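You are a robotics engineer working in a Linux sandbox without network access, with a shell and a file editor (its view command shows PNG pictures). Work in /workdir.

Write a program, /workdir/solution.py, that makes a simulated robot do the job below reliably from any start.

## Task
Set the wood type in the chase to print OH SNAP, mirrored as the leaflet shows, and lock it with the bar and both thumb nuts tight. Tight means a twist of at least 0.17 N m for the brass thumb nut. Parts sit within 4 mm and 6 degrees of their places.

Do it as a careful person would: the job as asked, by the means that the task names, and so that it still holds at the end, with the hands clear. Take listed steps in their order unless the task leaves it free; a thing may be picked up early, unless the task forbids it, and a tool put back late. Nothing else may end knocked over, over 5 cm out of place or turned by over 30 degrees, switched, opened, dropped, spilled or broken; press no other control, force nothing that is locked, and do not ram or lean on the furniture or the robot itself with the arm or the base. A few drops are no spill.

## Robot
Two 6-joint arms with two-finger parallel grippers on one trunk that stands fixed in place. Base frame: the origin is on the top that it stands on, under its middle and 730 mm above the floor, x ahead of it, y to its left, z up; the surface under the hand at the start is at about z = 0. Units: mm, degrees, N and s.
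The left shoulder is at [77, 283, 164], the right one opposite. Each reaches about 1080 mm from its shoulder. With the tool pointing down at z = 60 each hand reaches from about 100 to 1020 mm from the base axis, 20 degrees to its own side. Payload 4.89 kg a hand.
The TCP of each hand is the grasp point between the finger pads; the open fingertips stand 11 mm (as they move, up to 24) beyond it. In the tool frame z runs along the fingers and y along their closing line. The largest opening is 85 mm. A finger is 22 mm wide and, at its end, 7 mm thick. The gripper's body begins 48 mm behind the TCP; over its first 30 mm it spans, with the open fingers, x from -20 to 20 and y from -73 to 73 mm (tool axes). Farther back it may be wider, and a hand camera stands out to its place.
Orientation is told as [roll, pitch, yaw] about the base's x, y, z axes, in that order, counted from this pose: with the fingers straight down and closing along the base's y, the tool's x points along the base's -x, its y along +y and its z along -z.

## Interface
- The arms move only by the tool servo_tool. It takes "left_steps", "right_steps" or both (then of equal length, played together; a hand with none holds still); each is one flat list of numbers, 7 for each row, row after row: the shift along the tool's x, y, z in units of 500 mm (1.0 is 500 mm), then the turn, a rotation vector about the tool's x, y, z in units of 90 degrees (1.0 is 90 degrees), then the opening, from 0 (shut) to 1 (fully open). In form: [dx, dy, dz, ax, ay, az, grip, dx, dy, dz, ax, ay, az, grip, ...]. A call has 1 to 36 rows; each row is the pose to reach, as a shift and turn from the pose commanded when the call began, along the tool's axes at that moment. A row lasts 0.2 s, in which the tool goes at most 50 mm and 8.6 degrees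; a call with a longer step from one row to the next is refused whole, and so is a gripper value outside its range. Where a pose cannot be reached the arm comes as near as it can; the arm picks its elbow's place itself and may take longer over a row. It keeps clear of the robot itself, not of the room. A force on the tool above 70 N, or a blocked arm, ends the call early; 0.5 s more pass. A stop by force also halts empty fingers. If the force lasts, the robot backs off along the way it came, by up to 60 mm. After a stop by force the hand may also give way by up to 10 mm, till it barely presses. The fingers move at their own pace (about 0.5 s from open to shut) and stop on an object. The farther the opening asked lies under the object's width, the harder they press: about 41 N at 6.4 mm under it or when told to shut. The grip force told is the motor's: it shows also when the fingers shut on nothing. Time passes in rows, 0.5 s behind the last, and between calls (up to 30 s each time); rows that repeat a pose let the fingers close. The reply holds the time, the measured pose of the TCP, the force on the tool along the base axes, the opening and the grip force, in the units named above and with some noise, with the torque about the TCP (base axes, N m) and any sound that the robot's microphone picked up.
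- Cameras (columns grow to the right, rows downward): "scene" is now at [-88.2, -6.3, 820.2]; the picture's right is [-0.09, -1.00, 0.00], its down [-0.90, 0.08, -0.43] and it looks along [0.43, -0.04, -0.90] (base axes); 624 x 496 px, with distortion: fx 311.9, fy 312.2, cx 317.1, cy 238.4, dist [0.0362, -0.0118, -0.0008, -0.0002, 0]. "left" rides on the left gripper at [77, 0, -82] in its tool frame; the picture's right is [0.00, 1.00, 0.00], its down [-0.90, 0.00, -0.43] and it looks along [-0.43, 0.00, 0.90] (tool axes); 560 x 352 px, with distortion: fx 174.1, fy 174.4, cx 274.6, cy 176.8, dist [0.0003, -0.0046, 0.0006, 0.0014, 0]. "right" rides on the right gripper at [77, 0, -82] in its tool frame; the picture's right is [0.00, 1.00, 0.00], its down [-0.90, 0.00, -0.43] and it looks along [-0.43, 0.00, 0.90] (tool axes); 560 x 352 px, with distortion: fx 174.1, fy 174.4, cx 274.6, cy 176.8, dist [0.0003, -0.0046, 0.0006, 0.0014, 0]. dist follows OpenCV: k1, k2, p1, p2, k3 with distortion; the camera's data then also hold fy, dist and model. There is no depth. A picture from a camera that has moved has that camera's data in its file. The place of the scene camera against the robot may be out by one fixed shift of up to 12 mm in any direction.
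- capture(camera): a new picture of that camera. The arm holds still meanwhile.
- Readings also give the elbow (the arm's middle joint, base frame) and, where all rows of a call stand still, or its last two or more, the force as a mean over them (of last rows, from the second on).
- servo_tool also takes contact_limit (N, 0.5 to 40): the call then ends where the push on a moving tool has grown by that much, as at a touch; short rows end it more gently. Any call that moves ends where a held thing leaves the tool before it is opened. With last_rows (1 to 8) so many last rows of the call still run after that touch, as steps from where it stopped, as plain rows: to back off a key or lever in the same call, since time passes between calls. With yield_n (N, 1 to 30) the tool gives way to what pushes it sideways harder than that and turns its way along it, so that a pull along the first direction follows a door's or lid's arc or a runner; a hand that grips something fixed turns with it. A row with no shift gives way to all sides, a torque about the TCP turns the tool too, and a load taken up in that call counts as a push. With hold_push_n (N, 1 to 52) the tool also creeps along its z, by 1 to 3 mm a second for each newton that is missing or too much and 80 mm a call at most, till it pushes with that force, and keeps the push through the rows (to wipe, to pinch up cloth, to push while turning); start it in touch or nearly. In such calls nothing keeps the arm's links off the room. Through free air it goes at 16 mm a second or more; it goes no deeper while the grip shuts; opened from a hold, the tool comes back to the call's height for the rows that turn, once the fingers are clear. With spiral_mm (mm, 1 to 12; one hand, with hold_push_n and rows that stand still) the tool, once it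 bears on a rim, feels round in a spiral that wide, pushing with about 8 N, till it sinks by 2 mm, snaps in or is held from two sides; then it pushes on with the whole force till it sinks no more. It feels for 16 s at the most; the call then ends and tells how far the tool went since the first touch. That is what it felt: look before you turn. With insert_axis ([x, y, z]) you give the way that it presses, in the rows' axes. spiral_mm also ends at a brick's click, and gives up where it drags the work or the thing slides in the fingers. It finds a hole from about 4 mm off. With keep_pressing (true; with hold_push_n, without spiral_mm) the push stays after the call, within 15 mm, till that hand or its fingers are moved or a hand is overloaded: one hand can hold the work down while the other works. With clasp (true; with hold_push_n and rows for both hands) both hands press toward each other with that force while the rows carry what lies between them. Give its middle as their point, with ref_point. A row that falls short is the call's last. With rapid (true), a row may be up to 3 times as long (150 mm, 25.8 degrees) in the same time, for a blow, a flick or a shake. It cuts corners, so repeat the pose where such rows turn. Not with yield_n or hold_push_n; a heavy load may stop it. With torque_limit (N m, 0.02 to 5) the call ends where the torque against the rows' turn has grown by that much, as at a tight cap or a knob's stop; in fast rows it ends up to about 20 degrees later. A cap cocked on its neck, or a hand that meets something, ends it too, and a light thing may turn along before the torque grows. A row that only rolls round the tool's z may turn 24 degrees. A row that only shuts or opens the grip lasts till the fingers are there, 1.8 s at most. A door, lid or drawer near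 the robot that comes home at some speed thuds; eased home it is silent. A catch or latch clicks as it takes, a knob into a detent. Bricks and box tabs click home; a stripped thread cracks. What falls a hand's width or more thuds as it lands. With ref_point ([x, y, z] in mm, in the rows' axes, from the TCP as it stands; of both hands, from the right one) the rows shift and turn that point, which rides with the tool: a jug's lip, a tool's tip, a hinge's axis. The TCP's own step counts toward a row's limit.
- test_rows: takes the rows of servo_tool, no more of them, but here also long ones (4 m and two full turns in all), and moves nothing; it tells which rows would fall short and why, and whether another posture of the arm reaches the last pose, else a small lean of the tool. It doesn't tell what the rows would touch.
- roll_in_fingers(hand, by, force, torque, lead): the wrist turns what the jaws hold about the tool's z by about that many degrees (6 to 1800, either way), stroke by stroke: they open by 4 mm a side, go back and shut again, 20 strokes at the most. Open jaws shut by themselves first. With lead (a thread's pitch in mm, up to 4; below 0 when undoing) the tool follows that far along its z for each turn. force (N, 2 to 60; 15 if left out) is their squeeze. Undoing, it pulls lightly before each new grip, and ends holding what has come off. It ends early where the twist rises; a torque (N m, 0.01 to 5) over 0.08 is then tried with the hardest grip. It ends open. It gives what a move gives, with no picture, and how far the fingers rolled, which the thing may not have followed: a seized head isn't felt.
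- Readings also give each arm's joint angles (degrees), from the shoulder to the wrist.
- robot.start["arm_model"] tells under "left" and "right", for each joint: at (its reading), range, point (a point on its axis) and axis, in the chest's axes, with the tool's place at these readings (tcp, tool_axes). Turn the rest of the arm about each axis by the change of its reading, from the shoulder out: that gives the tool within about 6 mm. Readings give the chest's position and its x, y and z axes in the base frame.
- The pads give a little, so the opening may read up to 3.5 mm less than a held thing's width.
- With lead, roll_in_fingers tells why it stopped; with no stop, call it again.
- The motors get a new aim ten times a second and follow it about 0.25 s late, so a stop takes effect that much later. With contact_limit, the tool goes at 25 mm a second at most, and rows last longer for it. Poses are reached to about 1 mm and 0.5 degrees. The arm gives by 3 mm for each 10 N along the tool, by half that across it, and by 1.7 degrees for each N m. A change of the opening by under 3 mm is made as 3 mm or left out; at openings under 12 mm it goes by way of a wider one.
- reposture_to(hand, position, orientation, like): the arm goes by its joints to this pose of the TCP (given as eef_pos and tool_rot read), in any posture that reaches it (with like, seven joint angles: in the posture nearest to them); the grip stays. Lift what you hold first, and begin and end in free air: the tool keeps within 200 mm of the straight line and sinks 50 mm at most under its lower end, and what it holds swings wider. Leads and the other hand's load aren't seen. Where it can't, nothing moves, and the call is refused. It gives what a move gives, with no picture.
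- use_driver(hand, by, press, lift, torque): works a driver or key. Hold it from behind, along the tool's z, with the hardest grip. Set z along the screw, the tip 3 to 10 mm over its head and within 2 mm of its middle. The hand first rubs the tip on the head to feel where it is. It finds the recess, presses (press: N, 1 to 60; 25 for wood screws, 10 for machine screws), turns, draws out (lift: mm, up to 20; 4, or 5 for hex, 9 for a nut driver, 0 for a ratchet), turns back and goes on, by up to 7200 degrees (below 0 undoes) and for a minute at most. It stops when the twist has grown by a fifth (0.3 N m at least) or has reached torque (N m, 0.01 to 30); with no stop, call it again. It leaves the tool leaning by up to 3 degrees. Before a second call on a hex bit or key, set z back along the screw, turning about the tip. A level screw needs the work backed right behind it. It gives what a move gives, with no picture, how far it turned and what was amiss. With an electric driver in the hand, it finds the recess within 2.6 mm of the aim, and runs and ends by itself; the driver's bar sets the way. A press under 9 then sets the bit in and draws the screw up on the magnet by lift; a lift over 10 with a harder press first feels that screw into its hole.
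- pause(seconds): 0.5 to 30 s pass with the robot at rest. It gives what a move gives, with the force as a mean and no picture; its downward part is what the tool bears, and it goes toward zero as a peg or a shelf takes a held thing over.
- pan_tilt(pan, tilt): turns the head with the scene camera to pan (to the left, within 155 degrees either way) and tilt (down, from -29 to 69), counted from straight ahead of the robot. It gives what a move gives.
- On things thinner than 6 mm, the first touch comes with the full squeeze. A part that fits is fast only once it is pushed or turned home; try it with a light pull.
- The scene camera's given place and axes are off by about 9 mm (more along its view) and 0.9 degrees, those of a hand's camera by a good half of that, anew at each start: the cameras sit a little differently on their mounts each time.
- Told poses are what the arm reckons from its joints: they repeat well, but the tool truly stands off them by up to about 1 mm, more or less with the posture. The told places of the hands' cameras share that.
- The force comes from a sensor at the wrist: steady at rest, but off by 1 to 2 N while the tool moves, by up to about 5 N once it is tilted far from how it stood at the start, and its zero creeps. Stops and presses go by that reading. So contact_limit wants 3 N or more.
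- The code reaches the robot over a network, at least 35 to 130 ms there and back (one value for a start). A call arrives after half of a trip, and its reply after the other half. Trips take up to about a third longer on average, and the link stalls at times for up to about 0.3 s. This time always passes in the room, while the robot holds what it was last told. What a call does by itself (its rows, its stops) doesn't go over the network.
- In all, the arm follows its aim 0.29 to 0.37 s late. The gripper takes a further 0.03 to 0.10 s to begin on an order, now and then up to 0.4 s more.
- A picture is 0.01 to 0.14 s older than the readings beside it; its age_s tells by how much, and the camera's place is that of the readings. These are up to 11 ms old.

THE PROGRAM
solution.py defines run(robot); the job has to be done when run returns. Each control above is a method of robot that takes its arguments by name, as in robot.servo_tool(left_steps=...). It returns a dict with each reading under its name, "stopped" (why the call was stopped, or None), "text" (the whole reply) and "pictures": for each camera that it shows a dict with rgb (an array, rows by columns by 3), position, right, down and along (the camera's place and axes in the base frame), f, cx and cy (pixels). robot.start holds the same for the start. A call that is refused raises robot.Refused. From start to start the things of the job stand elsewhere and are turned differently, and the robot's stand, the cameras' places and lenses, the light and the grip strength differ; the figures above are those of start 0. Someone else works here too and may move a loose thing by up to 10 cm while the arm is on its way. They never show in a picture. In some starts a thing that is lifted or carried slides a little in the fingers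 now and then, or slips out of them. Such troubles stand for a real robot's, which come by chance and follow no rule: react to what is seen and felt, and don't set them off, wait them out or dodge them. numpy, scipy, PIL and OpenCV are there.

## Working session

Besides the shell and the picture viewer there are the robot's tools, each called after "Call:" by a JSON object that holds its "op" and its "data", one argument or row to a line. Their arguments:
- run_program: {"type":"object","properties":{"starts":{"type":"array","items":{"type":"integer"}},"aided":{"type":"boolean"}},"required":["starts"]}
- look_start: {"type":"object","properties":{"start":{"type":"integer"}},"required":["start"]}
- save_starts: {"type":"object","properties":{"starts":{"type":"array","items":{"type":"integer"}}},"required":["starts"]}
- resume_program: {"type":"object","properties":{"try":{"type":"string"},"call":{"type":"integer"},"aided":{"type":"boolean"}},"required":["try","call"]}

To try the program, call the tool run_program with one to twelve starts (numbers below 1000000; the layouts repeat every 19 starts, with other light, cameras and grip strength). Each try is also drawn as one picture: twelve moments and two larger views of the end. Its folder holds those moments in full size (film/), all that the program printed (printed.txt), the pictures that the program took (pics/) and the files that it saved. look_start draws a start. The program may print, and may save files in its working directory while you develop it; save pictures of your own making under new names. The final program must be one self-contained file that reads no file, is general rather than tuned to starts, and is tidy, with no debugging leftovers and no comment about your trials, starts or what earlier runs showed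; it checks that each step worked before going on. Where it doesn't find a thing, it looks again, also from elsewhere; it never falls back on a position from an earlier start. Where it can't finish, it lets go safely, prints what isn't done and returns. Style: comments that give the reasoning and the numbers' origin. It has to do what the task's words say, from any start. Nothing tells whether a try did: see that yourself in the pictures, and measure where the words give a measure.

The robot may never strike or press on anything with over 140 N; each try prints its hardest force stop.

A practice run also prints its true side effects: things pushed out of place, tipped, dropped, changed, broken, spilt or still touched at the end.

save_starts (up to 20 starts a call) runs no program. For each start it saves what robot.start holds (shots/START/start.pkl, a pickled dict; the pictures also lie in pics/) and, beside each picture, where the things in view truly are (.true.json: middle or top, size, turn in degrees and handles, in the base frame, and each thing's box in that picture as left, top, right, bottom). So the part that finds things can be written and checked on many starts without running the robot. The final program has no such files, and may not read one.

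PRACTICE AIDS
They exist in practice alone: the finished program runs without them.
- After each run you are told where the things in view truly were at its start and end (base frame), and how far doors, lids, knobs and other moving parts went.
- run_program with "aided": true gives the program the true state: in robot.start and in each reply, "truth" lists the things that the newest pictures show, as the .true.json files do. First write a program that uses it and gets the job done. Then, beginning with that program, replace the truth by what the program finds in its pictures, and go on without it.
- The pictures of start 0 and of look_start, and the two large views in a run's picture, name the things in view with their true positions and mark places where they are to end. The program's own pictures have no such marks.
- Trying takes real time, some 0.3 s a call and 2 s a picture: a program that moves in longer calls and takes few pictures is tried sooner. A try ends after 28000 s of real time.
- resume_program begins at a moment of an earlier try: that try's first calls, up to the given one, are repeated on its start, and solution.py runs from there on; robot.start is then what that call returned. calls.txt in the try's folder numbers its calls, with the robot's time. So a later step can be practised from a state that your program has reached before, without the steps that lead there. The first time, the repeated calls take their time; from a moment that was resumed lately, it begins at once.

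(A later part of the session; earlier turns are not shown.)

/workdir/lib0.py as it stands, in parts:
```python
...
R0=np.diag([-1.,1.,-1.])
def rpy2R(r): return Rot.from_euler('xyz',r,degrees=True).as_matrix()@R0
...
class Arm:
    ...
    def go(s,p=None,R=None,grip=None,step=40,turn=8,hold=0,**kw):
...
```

View /workdir/v/a.png

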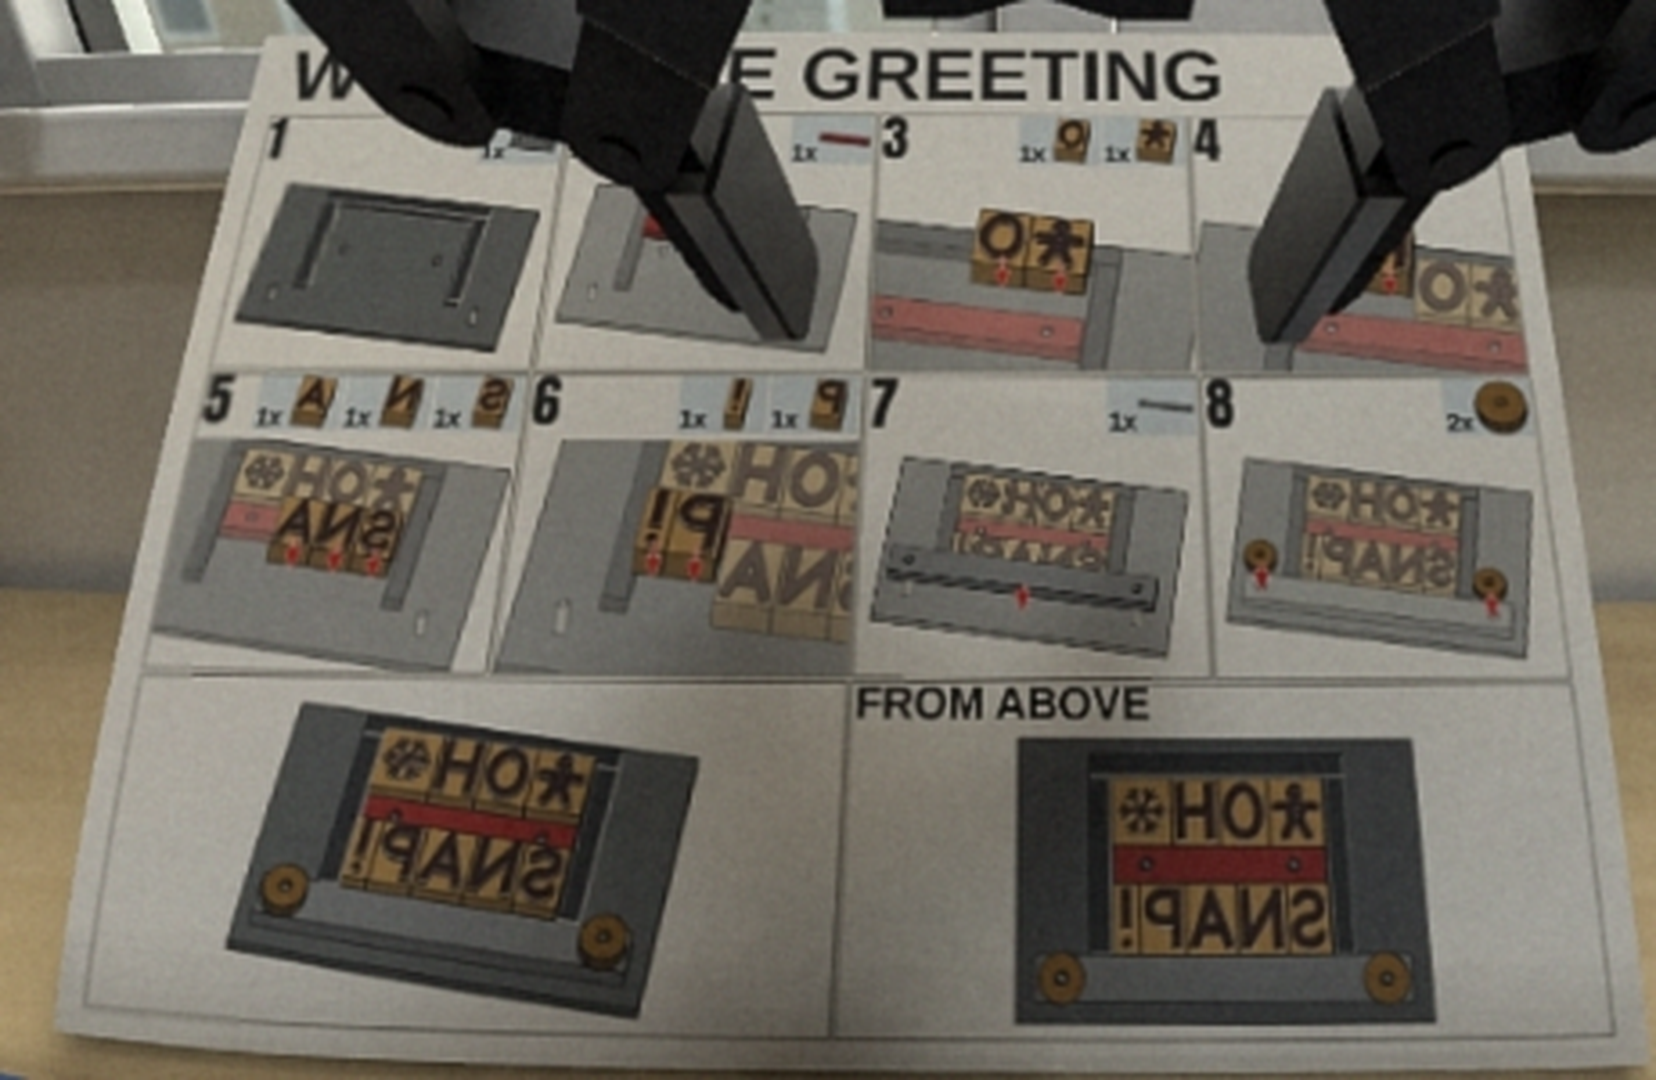

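View /workdir/v/b.png

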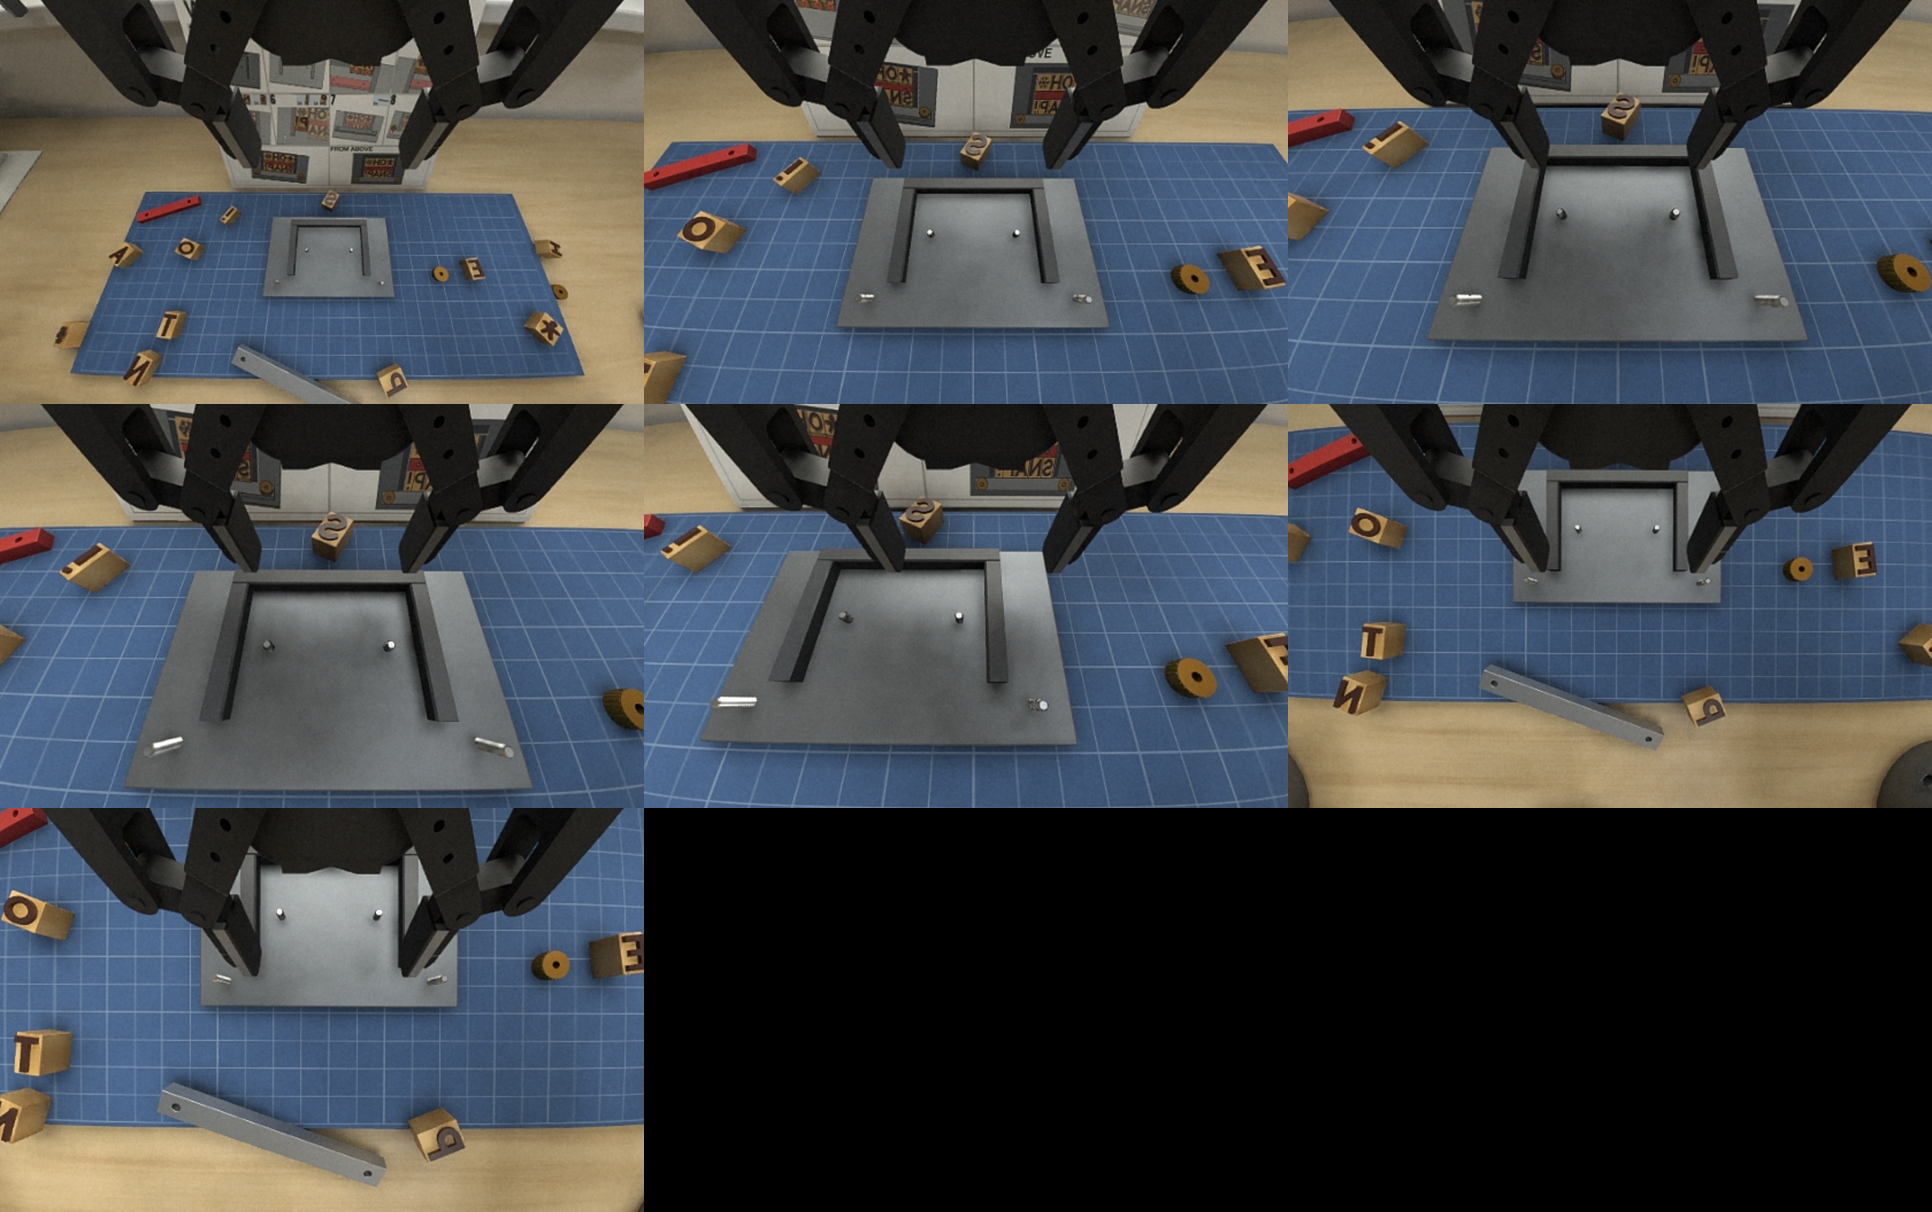

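View /workdir/runs/002_start0/film.png

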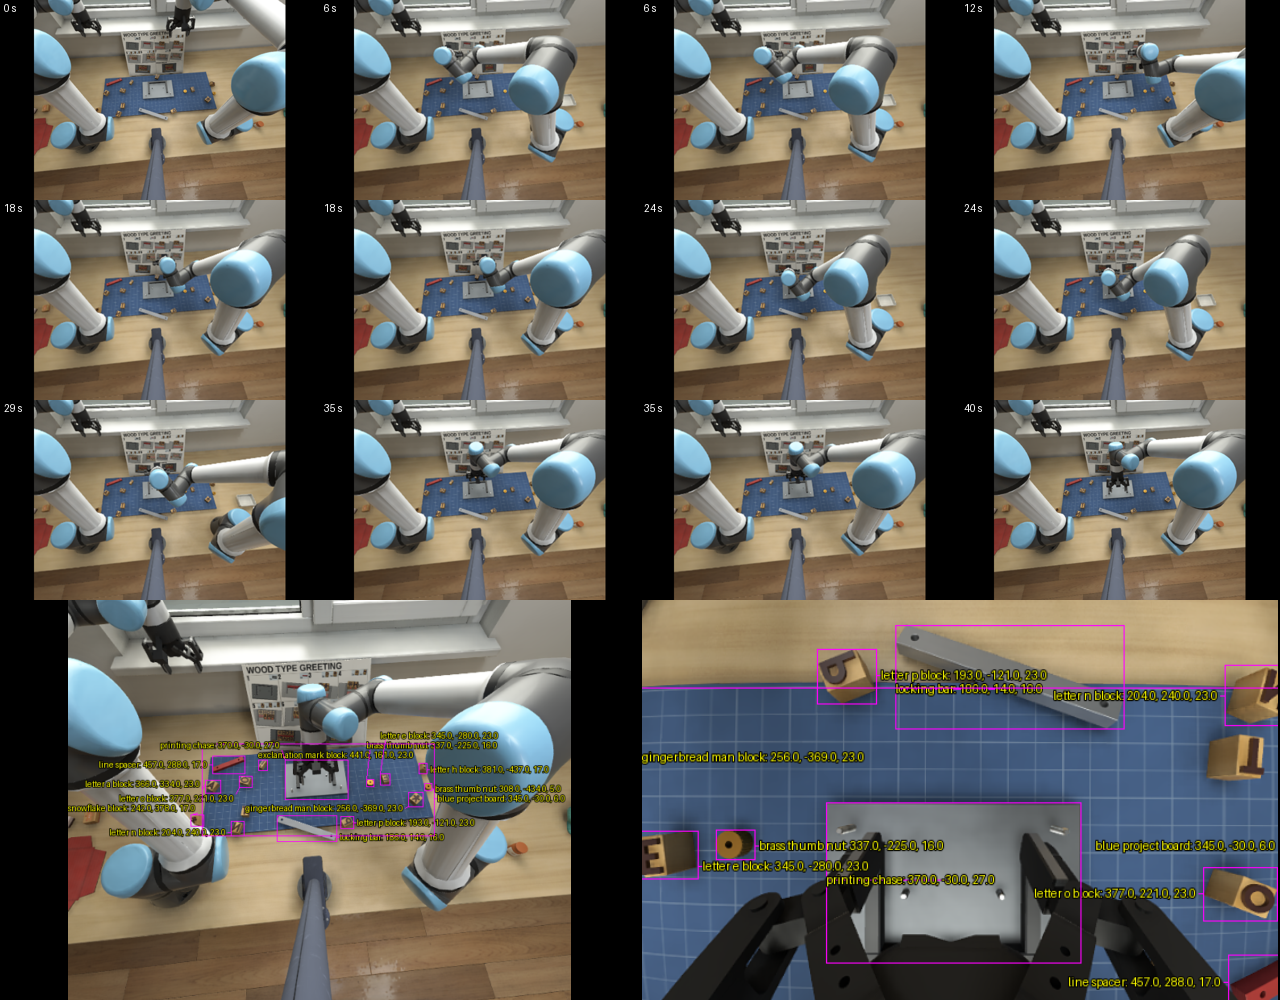

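```bash
cd /workdir; cat lib0.py > solution.py; cat >> solution.py <<'E'
def run(robot):
    A=Arm(robot,'right'); L=Arm(robot,'left')
    log=[]
    def shot(a,tag):
        r=a.go(hold=2); c=robot.capture(camera=a.side)
        log.append(dict(tag=tag,side=a.side,read={k:v for k,v in r.items() if k not in('pictures','text')},pic=c['pictures'][a.side],cmd=(a.p.copy(),a.R.copy())))
    def test(a,p,R):
        d=a.R.T@(np.array(p)-a.p); w=Rot.from_matrix(a.R.T@R).as_rotvec(degrees=True)
        rows=[]
        for i in range(1,7): rows+=list(d*i/6/500)+list(w*i/6/90)+[1]
        r=robot.test_rows(**{a.side+'_steps':[float(x) for x in rows]})
        print('TEST',p,{k:v for k,v in r.items()})
    A.go([380,-30,300]); L.go([420,560,300])
    test(A,[157,-292,40],R0); test(A,[300,-100,40],R0); test(A,[190,472,40],R0); test(A,[60,0,40],R0); test(A,[122,288,40],R0)
    c=np.array([355,-30,20.])
    for a,yaws in ((A,[0,-45,-90,-130,-90,0,45,90,135,180,90,0]),(L,[0,45,90,130,90,0,-45,-90,-135,-180,-90,0])):
        a.go([380,-30,300]); a.go([380,-30,130])
        done=set()
        for y in yaws:
            R=rpy2R([0,0,y]); a.go(c+[0,0,110]-R[:,0]*0,R)
            if y in done: continue
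            done.add(y)
            for dx,z in ((-10,130),(-40,75)):
                a.go(np.array([c[0],c[1],z])+R[:,0]*dx,R); shot(a,'chase')
            if y in(0,90,-90):
                for t in ([0,20,0],[0,-20,0],[20,0,0],[-20,0,0]):
                    R2=R@Rot.from_rotvec(t,degrees=True).as_matrix()
                    a.go(c-R2[:,2]*85-R2[:,0]*20,R2); shot(a,'chase')
            a.go(c+[0,0,110],R)
        for g in (0.6,0.4,0.2,0,1):
            a.go([330,-30+(150 if a is L else -150),130],R0,grip=g,hold=4); shot(a,'grip')
        a.go([380,-30,300]); a.go([420,560 if a is L else -560,300])
    pickle.dump(log,open('log.pkl','wb'))
E
```

```text
(no output)
```

Call:
{"op": "run_program", "data": {
  "starts": [0,22]
}}

```text
start 0: the program ran to its end; ended at 268 s after 253 calls; force stops 0; side effects: none; picture: runs/003_start0/film.png
truly, at the start (base frame, mm): gingerbread man block middle [256.0, -369.0, 23.0], turned -141.0 degrees; letter o block middle [377.0, 221.0, 23.0], turned 159.0 degrees; letter h block middle [381.0, -437.0, 17.0], turned 167.0 degrees; snowflake block middle [242.0, 378.0, 17.0], turned -90.0 degrees; letter s block middle [475.0, -33.0, 23.0], turned -118.0 degrees; letter n block middle [204.0, 240.0, 23.0], turned -110.0 degrees; letter a block middle [366.0, 334.0, 23.0], turned -123.0 degrees; letter p block middle [193.0, -121.0, 23.0], turned -158.0 degrees; exclamation mark block middle [441.0, 161.0, 23.0], turned -122.0 degrees; line spacer middle [457.0, 288.0, 17.0], turned 111.0 degrees; locking bar middle [186.0, 14.0, 16.0], turned 68.0 degrees; brass thumb nut middle [337.0, -225.0, 16.0], turned 18.0 degrees; brass thumb nut middle [308.0, -434.0, 5.0], turned 111.0 degrees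; wood type greeting leaflet middle [610.0, -30.0, 133.0], turned -90.0 degrees; printing chase middle [370.0, -30.0, 27.0], turned -90.0 degrees; letter e block middle [345.0, -280.0, 23.0], turned -83.0 degrees
truly, at the end (base frame, mm): gingerbread man block middle [256.0, -369.0, 23.0], turned -141.0 degrees; letter o block middle [377.0, 221.0, 23.0], turned 159.0 degrees; letter h block middle [381.0, -437.0, 17.0], turned 167.0 degrees; snowflake block middle [242.0, 378.0, 17.0], turned -90.0 degrees; letter s block middle [475.0, -33.0, 23.0], turned -118.0 degrees; letter n block middle [204.0, 240.0, 23.0], turned -110.0 degrees; letter a block middle [366.0, 334.0, 23.0], turned -123.0 degrees; letter p block middle [193.0, -121.0, 23.0], turned -158.0 degrees; exclamation mark block middle [441.0, 161.0, 23.0], turned -122.0 degrees; line spacer middle [457.0, 288.0, 17.0], turned 111.0 degrees; locking bar middle [186.0, 14.0, 16.0], turned 68.0 degrees; brass thumb nut middle [337.0, -225.0, 16.0], turned 18.0 degrees; brass thumb nut middle [308.0, -434.0, 5.0], turned 111.0 degrees; white tray middle [230.0, -630.0, 14.0], turned -90.0 degrees; box leaflet middle [519.0, 880.0, 133.0], turned -90.0 degrees; letter e block middle [345.0, -280.0, 23.0], turned -83.0 degrees
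TEST [157, -292, 40] {'stopped': None, 'text': "right hand would fall short: row 5, 6 (row 5: the arm would meet the robot's body; short by 7.0 mm and 0.0 degrees; no clear posture reaches the last pose from here; it does with the tool turned by [-30.0, 0.0, 0.0] degrees about the base axes)", 'right hand would fall short': "row 5, 6 (row 5: the arm would meet the robot's body; short by 7.0 mm and 0.0 degrees; no clear posture reaches the last pose from here; it does with the tool turned by [-30.0, 0.0, 0.0] degrees about the base axes)", 'pictures': {}}
TEST [300, -100, 40] {'stopped': None, 'text': 'every row is in reach', 'every row is in reach': '', 'pictures': {}}
TEST [190, 472, 40] {'stopped': None, 'text': 'right hand would fall short: row 4, 5, 6 (row 4: the arm would meet the other arm; short by 84.0 mm and 0.0 degrees; no clear posture reaches the last pose from here)', 'right hand would fall short': 'row 4, 5, 6 (row 4: the arm would meet the other arm; short by 84.0 mm and 0.0 degrees; no clear posture reaches the last pose from here)', 'pictures': {}}
TEST [60, 0, 40] {'stopped': None, 'text': "right hand would fall short: row 6 (row 6: the arm would meet the robot's body; short by 50.0 mm and 0.0 degrees; no clear posture reaches the last pose from here; it does with the tool turned by [-30.0, 0.0, 0.0] degrees about the base axes)", 'right hand would fall short': "row 6 (row 6: the arm would meet the robot's body; short by 50.0 mm and 0.0 degrees; no clear posture reaches the last pose from here; it does with the tool turned by [-30.0, 0.0, 0.0] degrees about the base axes)", 'pictures': {}}
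TEST [122, 288, 40] {'stopped': None, 'text': 'right hand would fall short: row 4, 5, 6 (row 4: the arm would meet the other arm; short by 10.0 mm and 0.0 degrees; no clear posture reaches the last pose from here)', 'right hand would fall short': 'row 4, 5, 6 (row 4: the arm would meet the other arm; short by 10.0 mm and 0.0 degrees; no clear posture reaches the last pose from here)', 'pictures': {}}

start 22: the program ran to its end; ended at 261 s after 253 calls; force stops 0; side effects: none; picture: runs/003_start22/film.png
truly, at the start (base frame, mm): gingerbread man block middle [231.0, -122.0, 23.0], turned -7.0 degrees; letter o block middle [354.0, 188.0, 23.0], turned -92.0 degrees; letter h block middle [328.0, -426.0, 23.0], turned -81.0 degrees; snowflake block middle [194.0, 192.0, 23.0], turned 95.0 degrees; letter s block middle [428.0, -261.0, 23.0], turned -80.0 degrees; letter n block middle [230.0, 273.0, 23.0], turned 33.0 degrees; letter a block middle [426.0, 300.0, 23.0], turned 179.0 degrees; letter p block middle [158.0, -289.0, 12.0], turned 29.0 degrees; exclamation mark block middle [353.0, 82.0, 23.0], turned -99.0 degrees; line spacer middle [486.0, 230.0, 17.0], turned 147.0 degrees; locking bar middle [121.0, 9.0, 6.0], turned 91.0 degrees; brass thumb nut middle [296.0, -281.0, 16.0], turned -154.0 degrees; brass thumb nut middle [468.0, -327.0, 16.0], turned 146.0 degrees; wood type greeting leaflet middle [612.0, -84.0, 133.0], turned -89.0 degrees; printing chase middle [370.0, -80.0, 27.0], turned -90.0 degrees; letter e block middle [345.0, -330.0, 23.0], turned -83.0 degrees
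truly, at the end (base frame, mm): gingerbread man block middle [231.0, -122.0, 23.0], turned -7.0 degrees; letter o block middle [354.0, 188.0, 23.0], turned -92.0 degrees; letter h block middle [328.0, -426.0, 23.0], turned -81.0 degrees; snowflake block middle [194.0, 192.0, 23.0], turned 95.0 degrees; letter s block middle [428.0, -261.0, 23.0], turned -80.0 degrees; letter n block middle [230.0, 273.0, 23.0], turned 33.0 degrees; letter a block middle [426.0, 300.0, 23.0], turned 179.0 degrees; letter p block middle [158.0, -289.0, 12.0], turned 29.0 degrees; exclamation mark block middle [353.0, 82.0, 23.0], turned -99.0 degrees; line spacer middle [486.0, 230.0, 17.0], turned 147.0 degrees; locking bar middle [121.0, 9.0, 6.0], turned 91.0 degrees; brass thumb nut middle [296.0, -281.0, 16.0], turned -154.0 degrees; brass thumb nut middle [468.0, -327.0, 16.0], turned 146.0 degrees; box leaflet middle [519.0, 830.0, 133.0], turned -90.0 degrees; white tray middle [230.0, -680.0, 14.0], turned -90.0 degrees; letter e block middle [345.0, -330.0, 23.0], turned -83.0 degrees
TEST [157, -292, 40] {'stopped': None, 'text': "right hand would fall short: row 5, 6 (row 5: the arm would meet the robot's body; short by 7.0 mm and 0.0 degrees; no clear posture reaches the last pose from here; it does with the tool turned by [-30.0, 0.0, 0.0] degrees about the base axes)", 'right hand would fall short': "row 5, 6 (row 5: the arm would meet the robot's body; short by 7.0 mm and 0.0 degrees; no clear posture reaches the last pose from here; it does with the tool turned by [-30.0, 0.0, 0.0] degrees about the base axes)", 'pictures': {}}
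TEST [300, -100, 40] {'stopped': None, 'text': 'every row is in reach', 'every row is in reach': '', 'pictures': {}}
TEST [190, 472, 40] {'stopped': None, 'text': 'right hand would fall short: row 4, 5, 6 (row 4: the arm would meet the other arm; short by 84.0 mm and 0.0 degrees; no clear posture reaches the last pose from here)', 'right hand would fall short': 'row 4, 5, 6 (row 4: the arm would meet the other arm; short by 84.0 mm and 0.0 degrees; no clear posture reaches the last pose from here)', 'pictures': {}}
TEST [60, 0, 40] {'stopped': None, 'text': "right hand would fall short: row 6 (row 6: the arm would meet the robot's body; short by 49.0 mm and 0.0 degrees; no clear posture reaches the last pose from here; it does with the tool turned by [-30.0, 0.0, 0.0] degrees about the base axes)", 'right hand would fall short': "row 6 (row 6: the arm would meet the robot's body; short by 49.0 mm and 0.0 degrees; no clear posture reaches the last pose from here; it does with the tool turned by [-30.0, 0.0, 0.0] degrees about the base axes)", 'pictures': {}}
TEST [122, 288, 40] {'stopped': None, 'text': 'right hand would fall short: row 4, 5, 6 (row 4: the arm would meet the other arm; short by 10.0 mm and 0.0 degrees; no clear posture reaches the last pose from here)', 'right hand would fall short': 'row 4, 5, 6 (row 4: the arm would meet the other arm; short by 10.0 mm and 0.0 degrees; no clear posture reaches the last pose from here)', 'pictures': {}}
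```

```bash
cd /workdir; ls runs/003_start0; python3 -c "
import pickle,numpy as np,cv2
from lib0 import *
L=pickle.load(open('runs/003_start0/log.pkl','rb'))
print(len(L))
E=[]
for i,l in enumerate(L):
    s=l['side'];p=np.array(l['read'][s+'_eef_pos']);R=rpy2R(l['read'][s+'_tool_rot'])
    c=l['pic'];Rc=np.stack([c['right'],c['down'],c['along']],1)
    if i%6==0: print(i,s,l['tag'],np.round(p-l['cmd'][0],2),np.round(Rot.from_matrix(l['cmd'][1].T@R).as_rotvec(degrees=True),2),np.round(R.T@(c['position']-p),2),np.round(Rot.from_matrix(R.T@Rc).as_euler('xyz',degrees=True),2),l['read'][s+'_finger_gap'])
ims=[L[i]['pic']['rgb'] for i in (1,9,10,11,12,28,29,30,31)]
cv2.imwrite('v/a.png',np.vstack([np.hstack(ims[i:i+3]) for i in (0,3,6)])[...,::-1])
"
```

```text
calls.txt
film
film.png
log.pkl
pics
printed.txt
solution.py
66
0 right chase [-0.3  0.3 -0.2] [0. 0. 0.] [ 77.1  -1.3 -82.2] [-25.56  -0.11  90.04] 85.3
6 right chase [ 0.43 -0.33  0.1 ] [ 0.1 -0.2  0.2] [ 76.5   -0.98 -81.97] [-2.560e+01 -4.000e-02  9.001e+01] 85.3
12 right chase [0.13 0.6  0.33] [-0.3   0.16  0.15] [ 75.93  -0.34 -82.05] [-2.561e+01  8.000e-02  9.010e+01] 85.3
18 right chase [ 0.  -0.3  0. ] [0.  0.  0.1] [ 77.7    0.26 -82.1 ] [-2.535e+01 -9.000e-02  9.005e+01] 85.3
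24 right chase [ 0.37 -0.07  0.3 ] [ 0.2 -0.1 -0.1] [ 77.35   0.98 -81.84] [-2.537e+01  3.000e-02  9.009e+01] 85.3
30 right grip [ 0.   0.4 -0.6] [ 0.1 -0.2  0. ] [ 77.21  -0.84 -82.17] [-25.55  -0.16  90.02] 17.3
36 left chase [-0.32 -0.3   0.09] [ 0.1 -0.1  0. ] [ 77.16  -0.94 -81.58] [-25.56  -0.09  90.  ] 85.3
42 left chase [-0.2 -0.3  0.3] [ 0.   0.1 -0.1] [ 77.34   0.43 -81.47] [-25.34  -0.1   90.1 ] 85.3
48 left chase [ 0.01 -0.24  0.4 ] [0.1 0.  0. ] [ 77.09   0.71 -81.7 ] [-2.534e+01  4.000e-02  9.007e+01] 85.3
54 left chase [-0.6   0.12  0.59] [ 0.1 -0.   0. ] [ 7.608e+01 -4.000e-02 -8.101e+01] [-2.564e+01  9.000e-02  9.005e+01] 85.3
60 left chase [ 0.1 -0.4  0.5] [-0.1 -0.2 -0. ] [ 76.72   0.94 -81.57] [-25.43   0.11  90.04] 85.3
```

View /workdir/v/a.png

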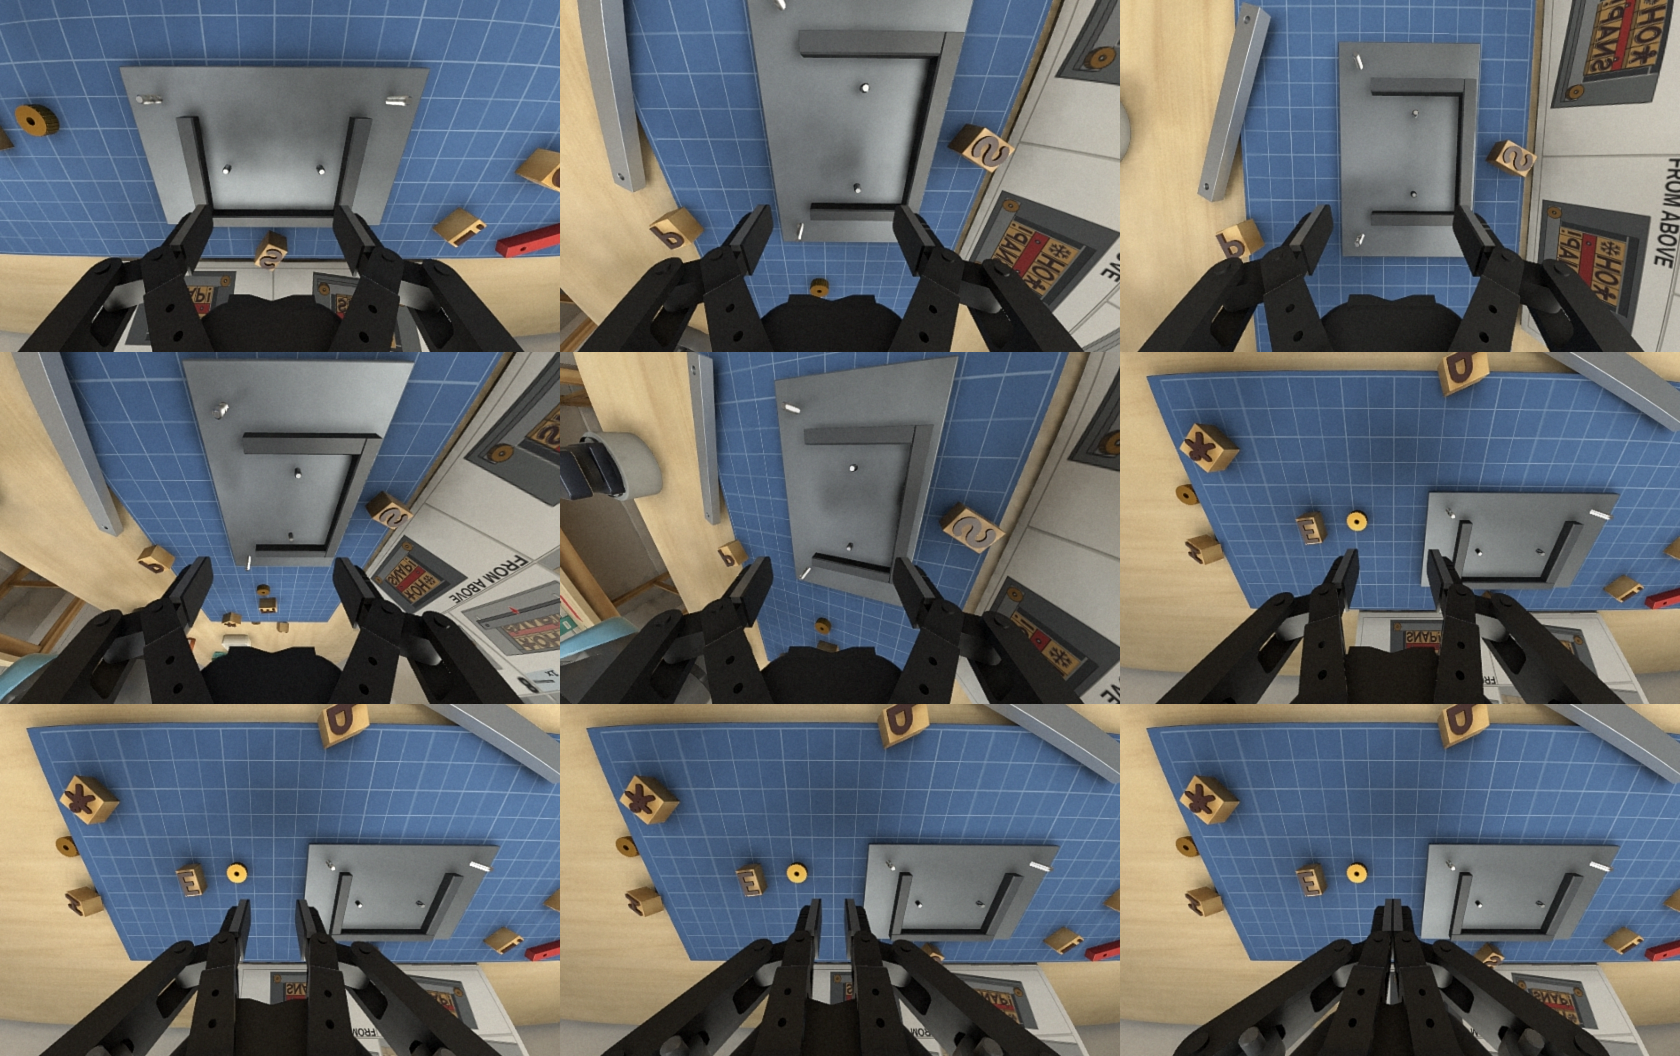

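```bash
cd /workdir; python3 -c "
import pickle,numpy as np,cv2
from lib0 import *
np.set_printoptions(suppress=True,precision=2,linewidth=200)
for run in ('003_start0','003_start22'):
  L=pickle.load(open(f'runs/{run}/log.pkl','rb'))
  print(L[0]['pic']['f'],L[0]['pic']['dist'],L[40]['pic']['f'],L[40]['pic']['dist'],L[0]['pic']['cx'],L[0]['pic']['cy'])
  Rm=Rot.from_euler('xyz',[-25.5,0,90],degrees=True).as_matrix()
  for i,l in enumerate(L):
    s=l['side'];p=np.array(l['read'][s+'_eef_pos']);R=rpy2R(l['read'][s+'_tool_rot'])
    c=l['pic'];Rc=np.stack([c['right'],c['down'],c['along']],1)
    if i%4==0: print(i,s,l['read'][s+'_tool_rot'],p,'dpos',c['position']-p-R@[77,0,-82],'drot',Rot.from_matrix(Rc@(R@Rm).T).as_rotvec(degrees=True))
L=pickle.load(open(f'runs/003_start0/log.pkl','rb'))
c=L[29]['pic'];K=np.array([[c['f'],0,c['cx']],[0,c['fy'],c['cy']],[0,0,1]])
K2=K.copy();K2[:2]*=2;K2[0,2]+=60;K2[1,2]+=30
m=cv2.initUndistortRectifyMap(K,c['dist'],None,K2,(1240,760),cv2.CV_32FC1)
cv2.imwrite('v/a.png',cv2.remap(c['rgb'],*m,cv2.INTER_CUBIC)[...,::-1])
"
```

```text
174.1 [ 0. -0.  0.  0.  0.] 174.1 [ 0. -0.  0.  0.  0.] 274.6 176.8
0 right [0.0, 0.0, 0.0] [364.7 -29.7 129.8] dpos [-0.1 -1.3  0.2] drot [-0.11 -0.06 -0.04]
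4 right [-20.1, -0.1, 0.0] [375.2  -1.2 100. ] dpos [-0.17 -0.88 -0.07] drot [-0.12 -0.11 -0.07]
8 right [-0.1, -0.2, -89.8] [354.6 -40.  130.1] dpos [-0.47 -0.99 -0.03] drot [-0.12 -0.11 -0.07]
12 right [-19.7, 0.1, -90.2] [384.2 -49.4 100.2] dpos [-0.31 -1.07  0.17] drot [-0.14 -0.08 -0.06]
16 right [0.2, -0.2, 45.0] [362.  -23.6 129.5] dpos [-0.25 -0.25  0.37] drot [-0.18 -0.03  0.  ]
20 right [-0.1, 19.8, 89.8] [355.3  17.8  93. ] dpos [-0.2  -0.93  0.17] drot [-0.17 -0.04 -0.02]
24 right [-0.2, -0.1, 135.1] [348.3 -23.  130.3] dpos [-0.44 -0.94 -0.16] drot [-0.11 -0.07 -0.09]
28 right [-0.1, -0.2, 0.0] [ 330.  -179.6  129.4] dpos [-0.21 -0.84  0.27] drot [-0.16 -0.05 -0.02]
32 right [-0.1, -0.2, 0.0] [ 330.  -179.6  129.4] dpos [-0.21 -0.84  0.17] drot [-0.16 -0.05 -0.02]
36 left [-0.1, -20.1, 0.0] [344.4 -30.3 106.8] dpos [-0.01 -0.94 -0.44] drot [-0.09 -0.06 -0.03]
40 left [0.1, -0.1, 44.9] [383.2  -2.1  75.4] dpos [-0.36 -0.45 -0.47] drot [-0.1  -0.08 -0.07]
44 left [-0.1, -20.0, 89.9] [354.8 -39.9 107.4] dpos [-0.18 -0.7  -0.22] drot [-0.14 -0.08 -0.01]
48 left [-0.1, 0.0, 130.0] [329.3   0.4  75.4] dpos [-0.49 -0.52 -0.3 ] drot [-0.15 -0.07 -0.07]
52 left [-0.2, -0.1, -89.9] [355.  -70.6  75.1] dpos [-0.65 -0.44 -0.56] drot [-0.17 -0.05 -0.06]
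56 left [19.9, -0.1, -90.2] [325.9 -50.7 100. ] dpos [-0.06 -0.73 -0.27] drot [-0.09 -0.12 -0.05]
60 left [0.1, -0.2, -180.0] [315.1 -30.4  75.5] dpos [-0.29 -0.94 -0.43] drot [-0.11 -0.07 -0.04]
64 left [-0.1, 0.0, 0.1] [329.9 119.8 129.8] dpos [-0.1  -0.61 -0.6 ] drot [-0.1  -0.06 -0.01]
174.1 [ 0. -0.  0.  0.  0.] 174.1 [ 0. -0.  0.  0.  0.] 274.6 176.8
0 right [0.1, 0.0, 0.0] [365.  -30.3 129.9] dpos [-0.8  -0.46  0.3 ] drot [-0.01  0.08  0.  ]
4 right [-20.1, 0.0, 0.2] [374.3  -1.6  99.8] dpos [-0.9  -0.81  0.19] drot [ 0.06  0.08 -0.01]
8 right [-0.2, 0.1, -89.6] [355.1 -39.7 130. ] dpos [-0.65 -0.96 -0.13] drot [ 0.    0.11 -0.09]
12 right [-19.8, 0.1, -90.1] [384.2 -50.1 100.1] dpos [-0.91 -0.62  0.31] drot [-0.02  0.08 -0.05]
16 right [0.2, -0.1, 44.7] [361.9 -23.2 129.8] dpos [-0.57 -0.93  0.24] drot [0.01 0.09 0.  ]
20 right [-0.1, 19.9, 89.9] [355.2  17.3  93.1] dpos [-0.78 -0.41  0.19] drot [-0.03  0.05 -0.02]
24 right [0.0, 0.1, 134.9] [348.  -23.3 130.1] dpos [-0.95 -0.76  0.17] drot [ 0.01  0.04 -0.04]
28 right [-0.2, 0.0, 0.0] [ 329.8 -180.5  129.6] dpos [-0.7  -0.79  0.  ] drot [ 0.01  0.06 -0.04]
32 right [-0.2, 0.0, 0.0] [ 329.8 -180.5  129.6] dpos [-0.7  -0.79  0.  ] drot [ 0.01  0.05 -0.04]
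36 left [-0.1, -20.0, 0.0] [344.7 -29.5 106.8] dpos [-0.6  -0.54 -0.42] drot [-0.02  0.09 -0.05]
40 left [0.1, -0.2, 45.0] [382.8  -1.5  74.9] dpos [-0.45 -0.45 -0.33] drot [-0.03  0.05 -0.04]
44 left [0.0, -19.8, 89.7] [355.3 -40.4 106.7] dpos [-0.78  0.02 -0.17] drot [-0.06  0.09 -0.03]
48 left [-0.1, -0.1, 129.8] [329.6   1.   74.7] dpos [-0.87 -0.24 -0.17] drot [-0.04 -0.   -0.02]
52 left [0.1, -0.2, -90.0] [355.1 -69.9  74.7] dpos [-0.86 -0.69 -0.73] drot [ 0.05  0.05 -0.05]
56 left [19.9, -0.1, -89.9] [326.7 -49.8  99.4] dpos [-0.65 -0.39 -0.57] drot [-0.01  0.02  0.01]
60 left [0.0, 0.0, -179.8] [315.2 -29.4  75.3] dpos [-1.   -0.57 -0.5 ] drot [ 0.02  0.06 -0.05]
64 left [0.2, -0.1, 0.0] [330.1 120.3 129.8] dpos [-0.46 -0.41 -0.56] drot [ 0.    0.03 -0.03]
```

View /workdir/v/a.png

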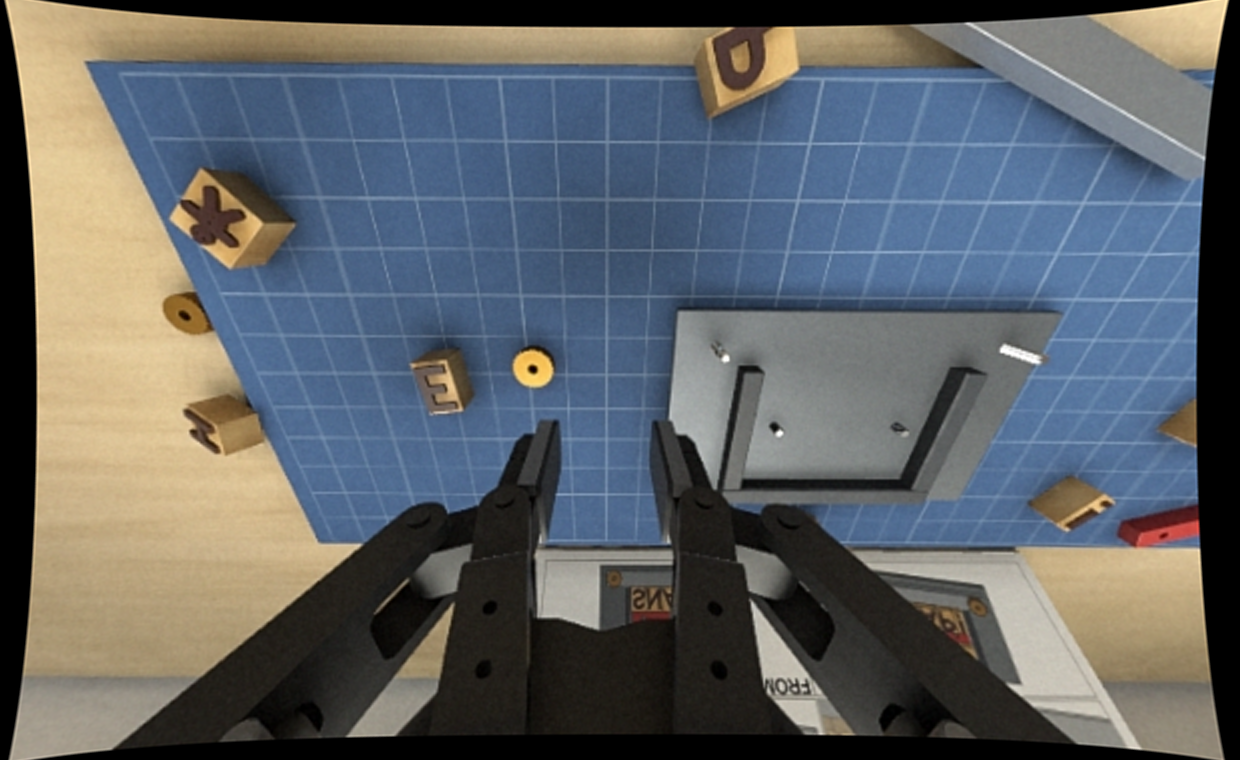

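```bash
cd /workdir; python3 -c "
import pickle,numpy as np,cv2
L=pickle.load(open(f'runs/003_start0/log.pkl','rb'))
a=cv2.resize(L[11]['pic']['rgb'][0:230,170:430],None,fx=3.6,fy=3.6,interpolation=cv2.INTER_CUBIC)
b=cv2.resize(L[3]['pic']['rgb'][10:240,100:360],None,fx=3.6,fy=3.6,interpolation=cv2.INTER_CUBIC)
cv2.imwrite('v/a.png',np.hstack([a,b])[...,::-1])
"
```

```text
(no output)
```

View /workdir/v/a.png

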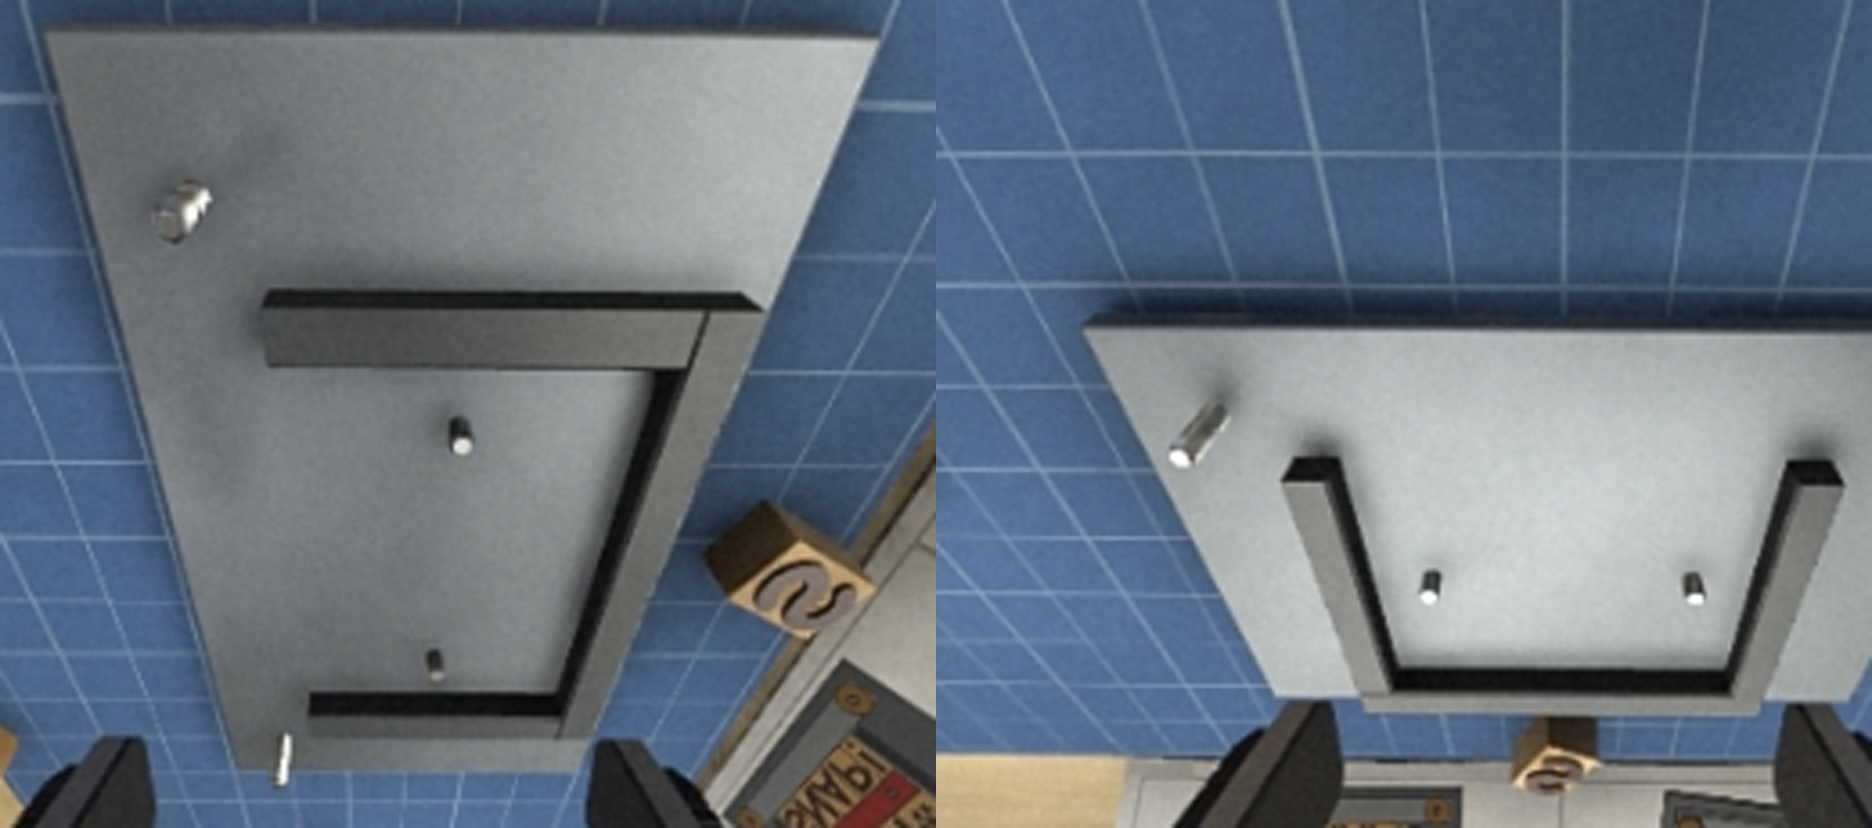

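```bash
cd /workdir; cat > dev1.py <<'E'
import pickle,numpy as np,cv2
from lib0 import *
from scipy.optimize import least_squares
np.set_printoptions(suppress=True,precision=3,linewidth=200)
def proj(c,Rc,pc,P):
    q=(P-pc)@Rc; z=np.maximum(q[:,2],1); x=q[:,0]/z;y=q[:,1]/z; r2=x*x+y*y; k1,k2,p1,p2,k3=c['dist']
    r2=np.minimum(r2,5)
    g=1+r2*(k1+r2*(k2+r2*k3))
    return np.stack([c['f']*(x*g+2*p1*x*y+p2*(r2+2*x*x))+c['cx'],c['fy']*(y*g+p1*(r2+2*y*y)+2*p2*x*y)+c['cy']],1)
def told(c):
    Rc=Rot.from_matrix(np.stack([c['right'],c['down'],c['along']],1)).as_matrix(); return Rc,np.array(c['position'])
def corr(Rc,pc,d):
    return Rc@Rot.from_rotvec(d[3:],degrees=True).as_matrix(),pc+Rc@d[:3]
def samp(im,uv):
    return cv2.remap(im,uv[...,0].astype('f4'),uv[...,1].astype('f4'),cv2.INTER_CUBIC,borderMode=cv2.BORDER_REPLICATE)
def ortho(c,Rc,pc,z,x0,x1,y0,y1,s):
    X,Y=np.meshgrid(np.arange(x1,x0,-1/s),np.arange(y1,y0,-1/s),indexing='ij')
    uv=proj(c,Rc,pc,np.stack([X.ravel(),Y.ravel(),X.ravel()*0+z],1)).reshape(X.shape+(2,))
    return samp(c['rgb'],uv)
def search(im,uv,n,R):
    t=np.arange(-R-1,R+1.01,0.5)
    tan=np.stack([-n[:,1],n[:,0]],1)
    pr=sum(samp(im,uv[:,None]+n[:,None]*t[None,:,None]+tan[:,None]*k) for k in(-1,0,1))/3
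    g=np.linalg.norm(pr[:,2:]-pr[:,:-2],axis=2); t=t[1:-1]
    w=g*np.exp(-0.5*(t/R)**2); i=np.clip(w.argmax(1),1,len(t)-2); a=np.arange(len(uv))
    l,m,r=g[a,i-1],g[a,i],g[a,i+1]
    o=t[i]+0.5*np.clip(0.5*(l-r)/np.minimum(l-2*m+r,-1e-6),-1,1)
    return o,m
E
cat > t1.py <<'E'
from dev1 import *
L=pickle.load(open(f'runs/003_start0/log.pkl','rb'))
ims=[]
for i in (2,10):
    c=L[i]['pic']
    ims.append(ortho(c,*told(c),17,280,460,-160,100,3.5))
cv2.imwrite('v/a.png',np.hstack(ims)[...,::-1])
E
python3 t1.py
```

```text
(no output)
```

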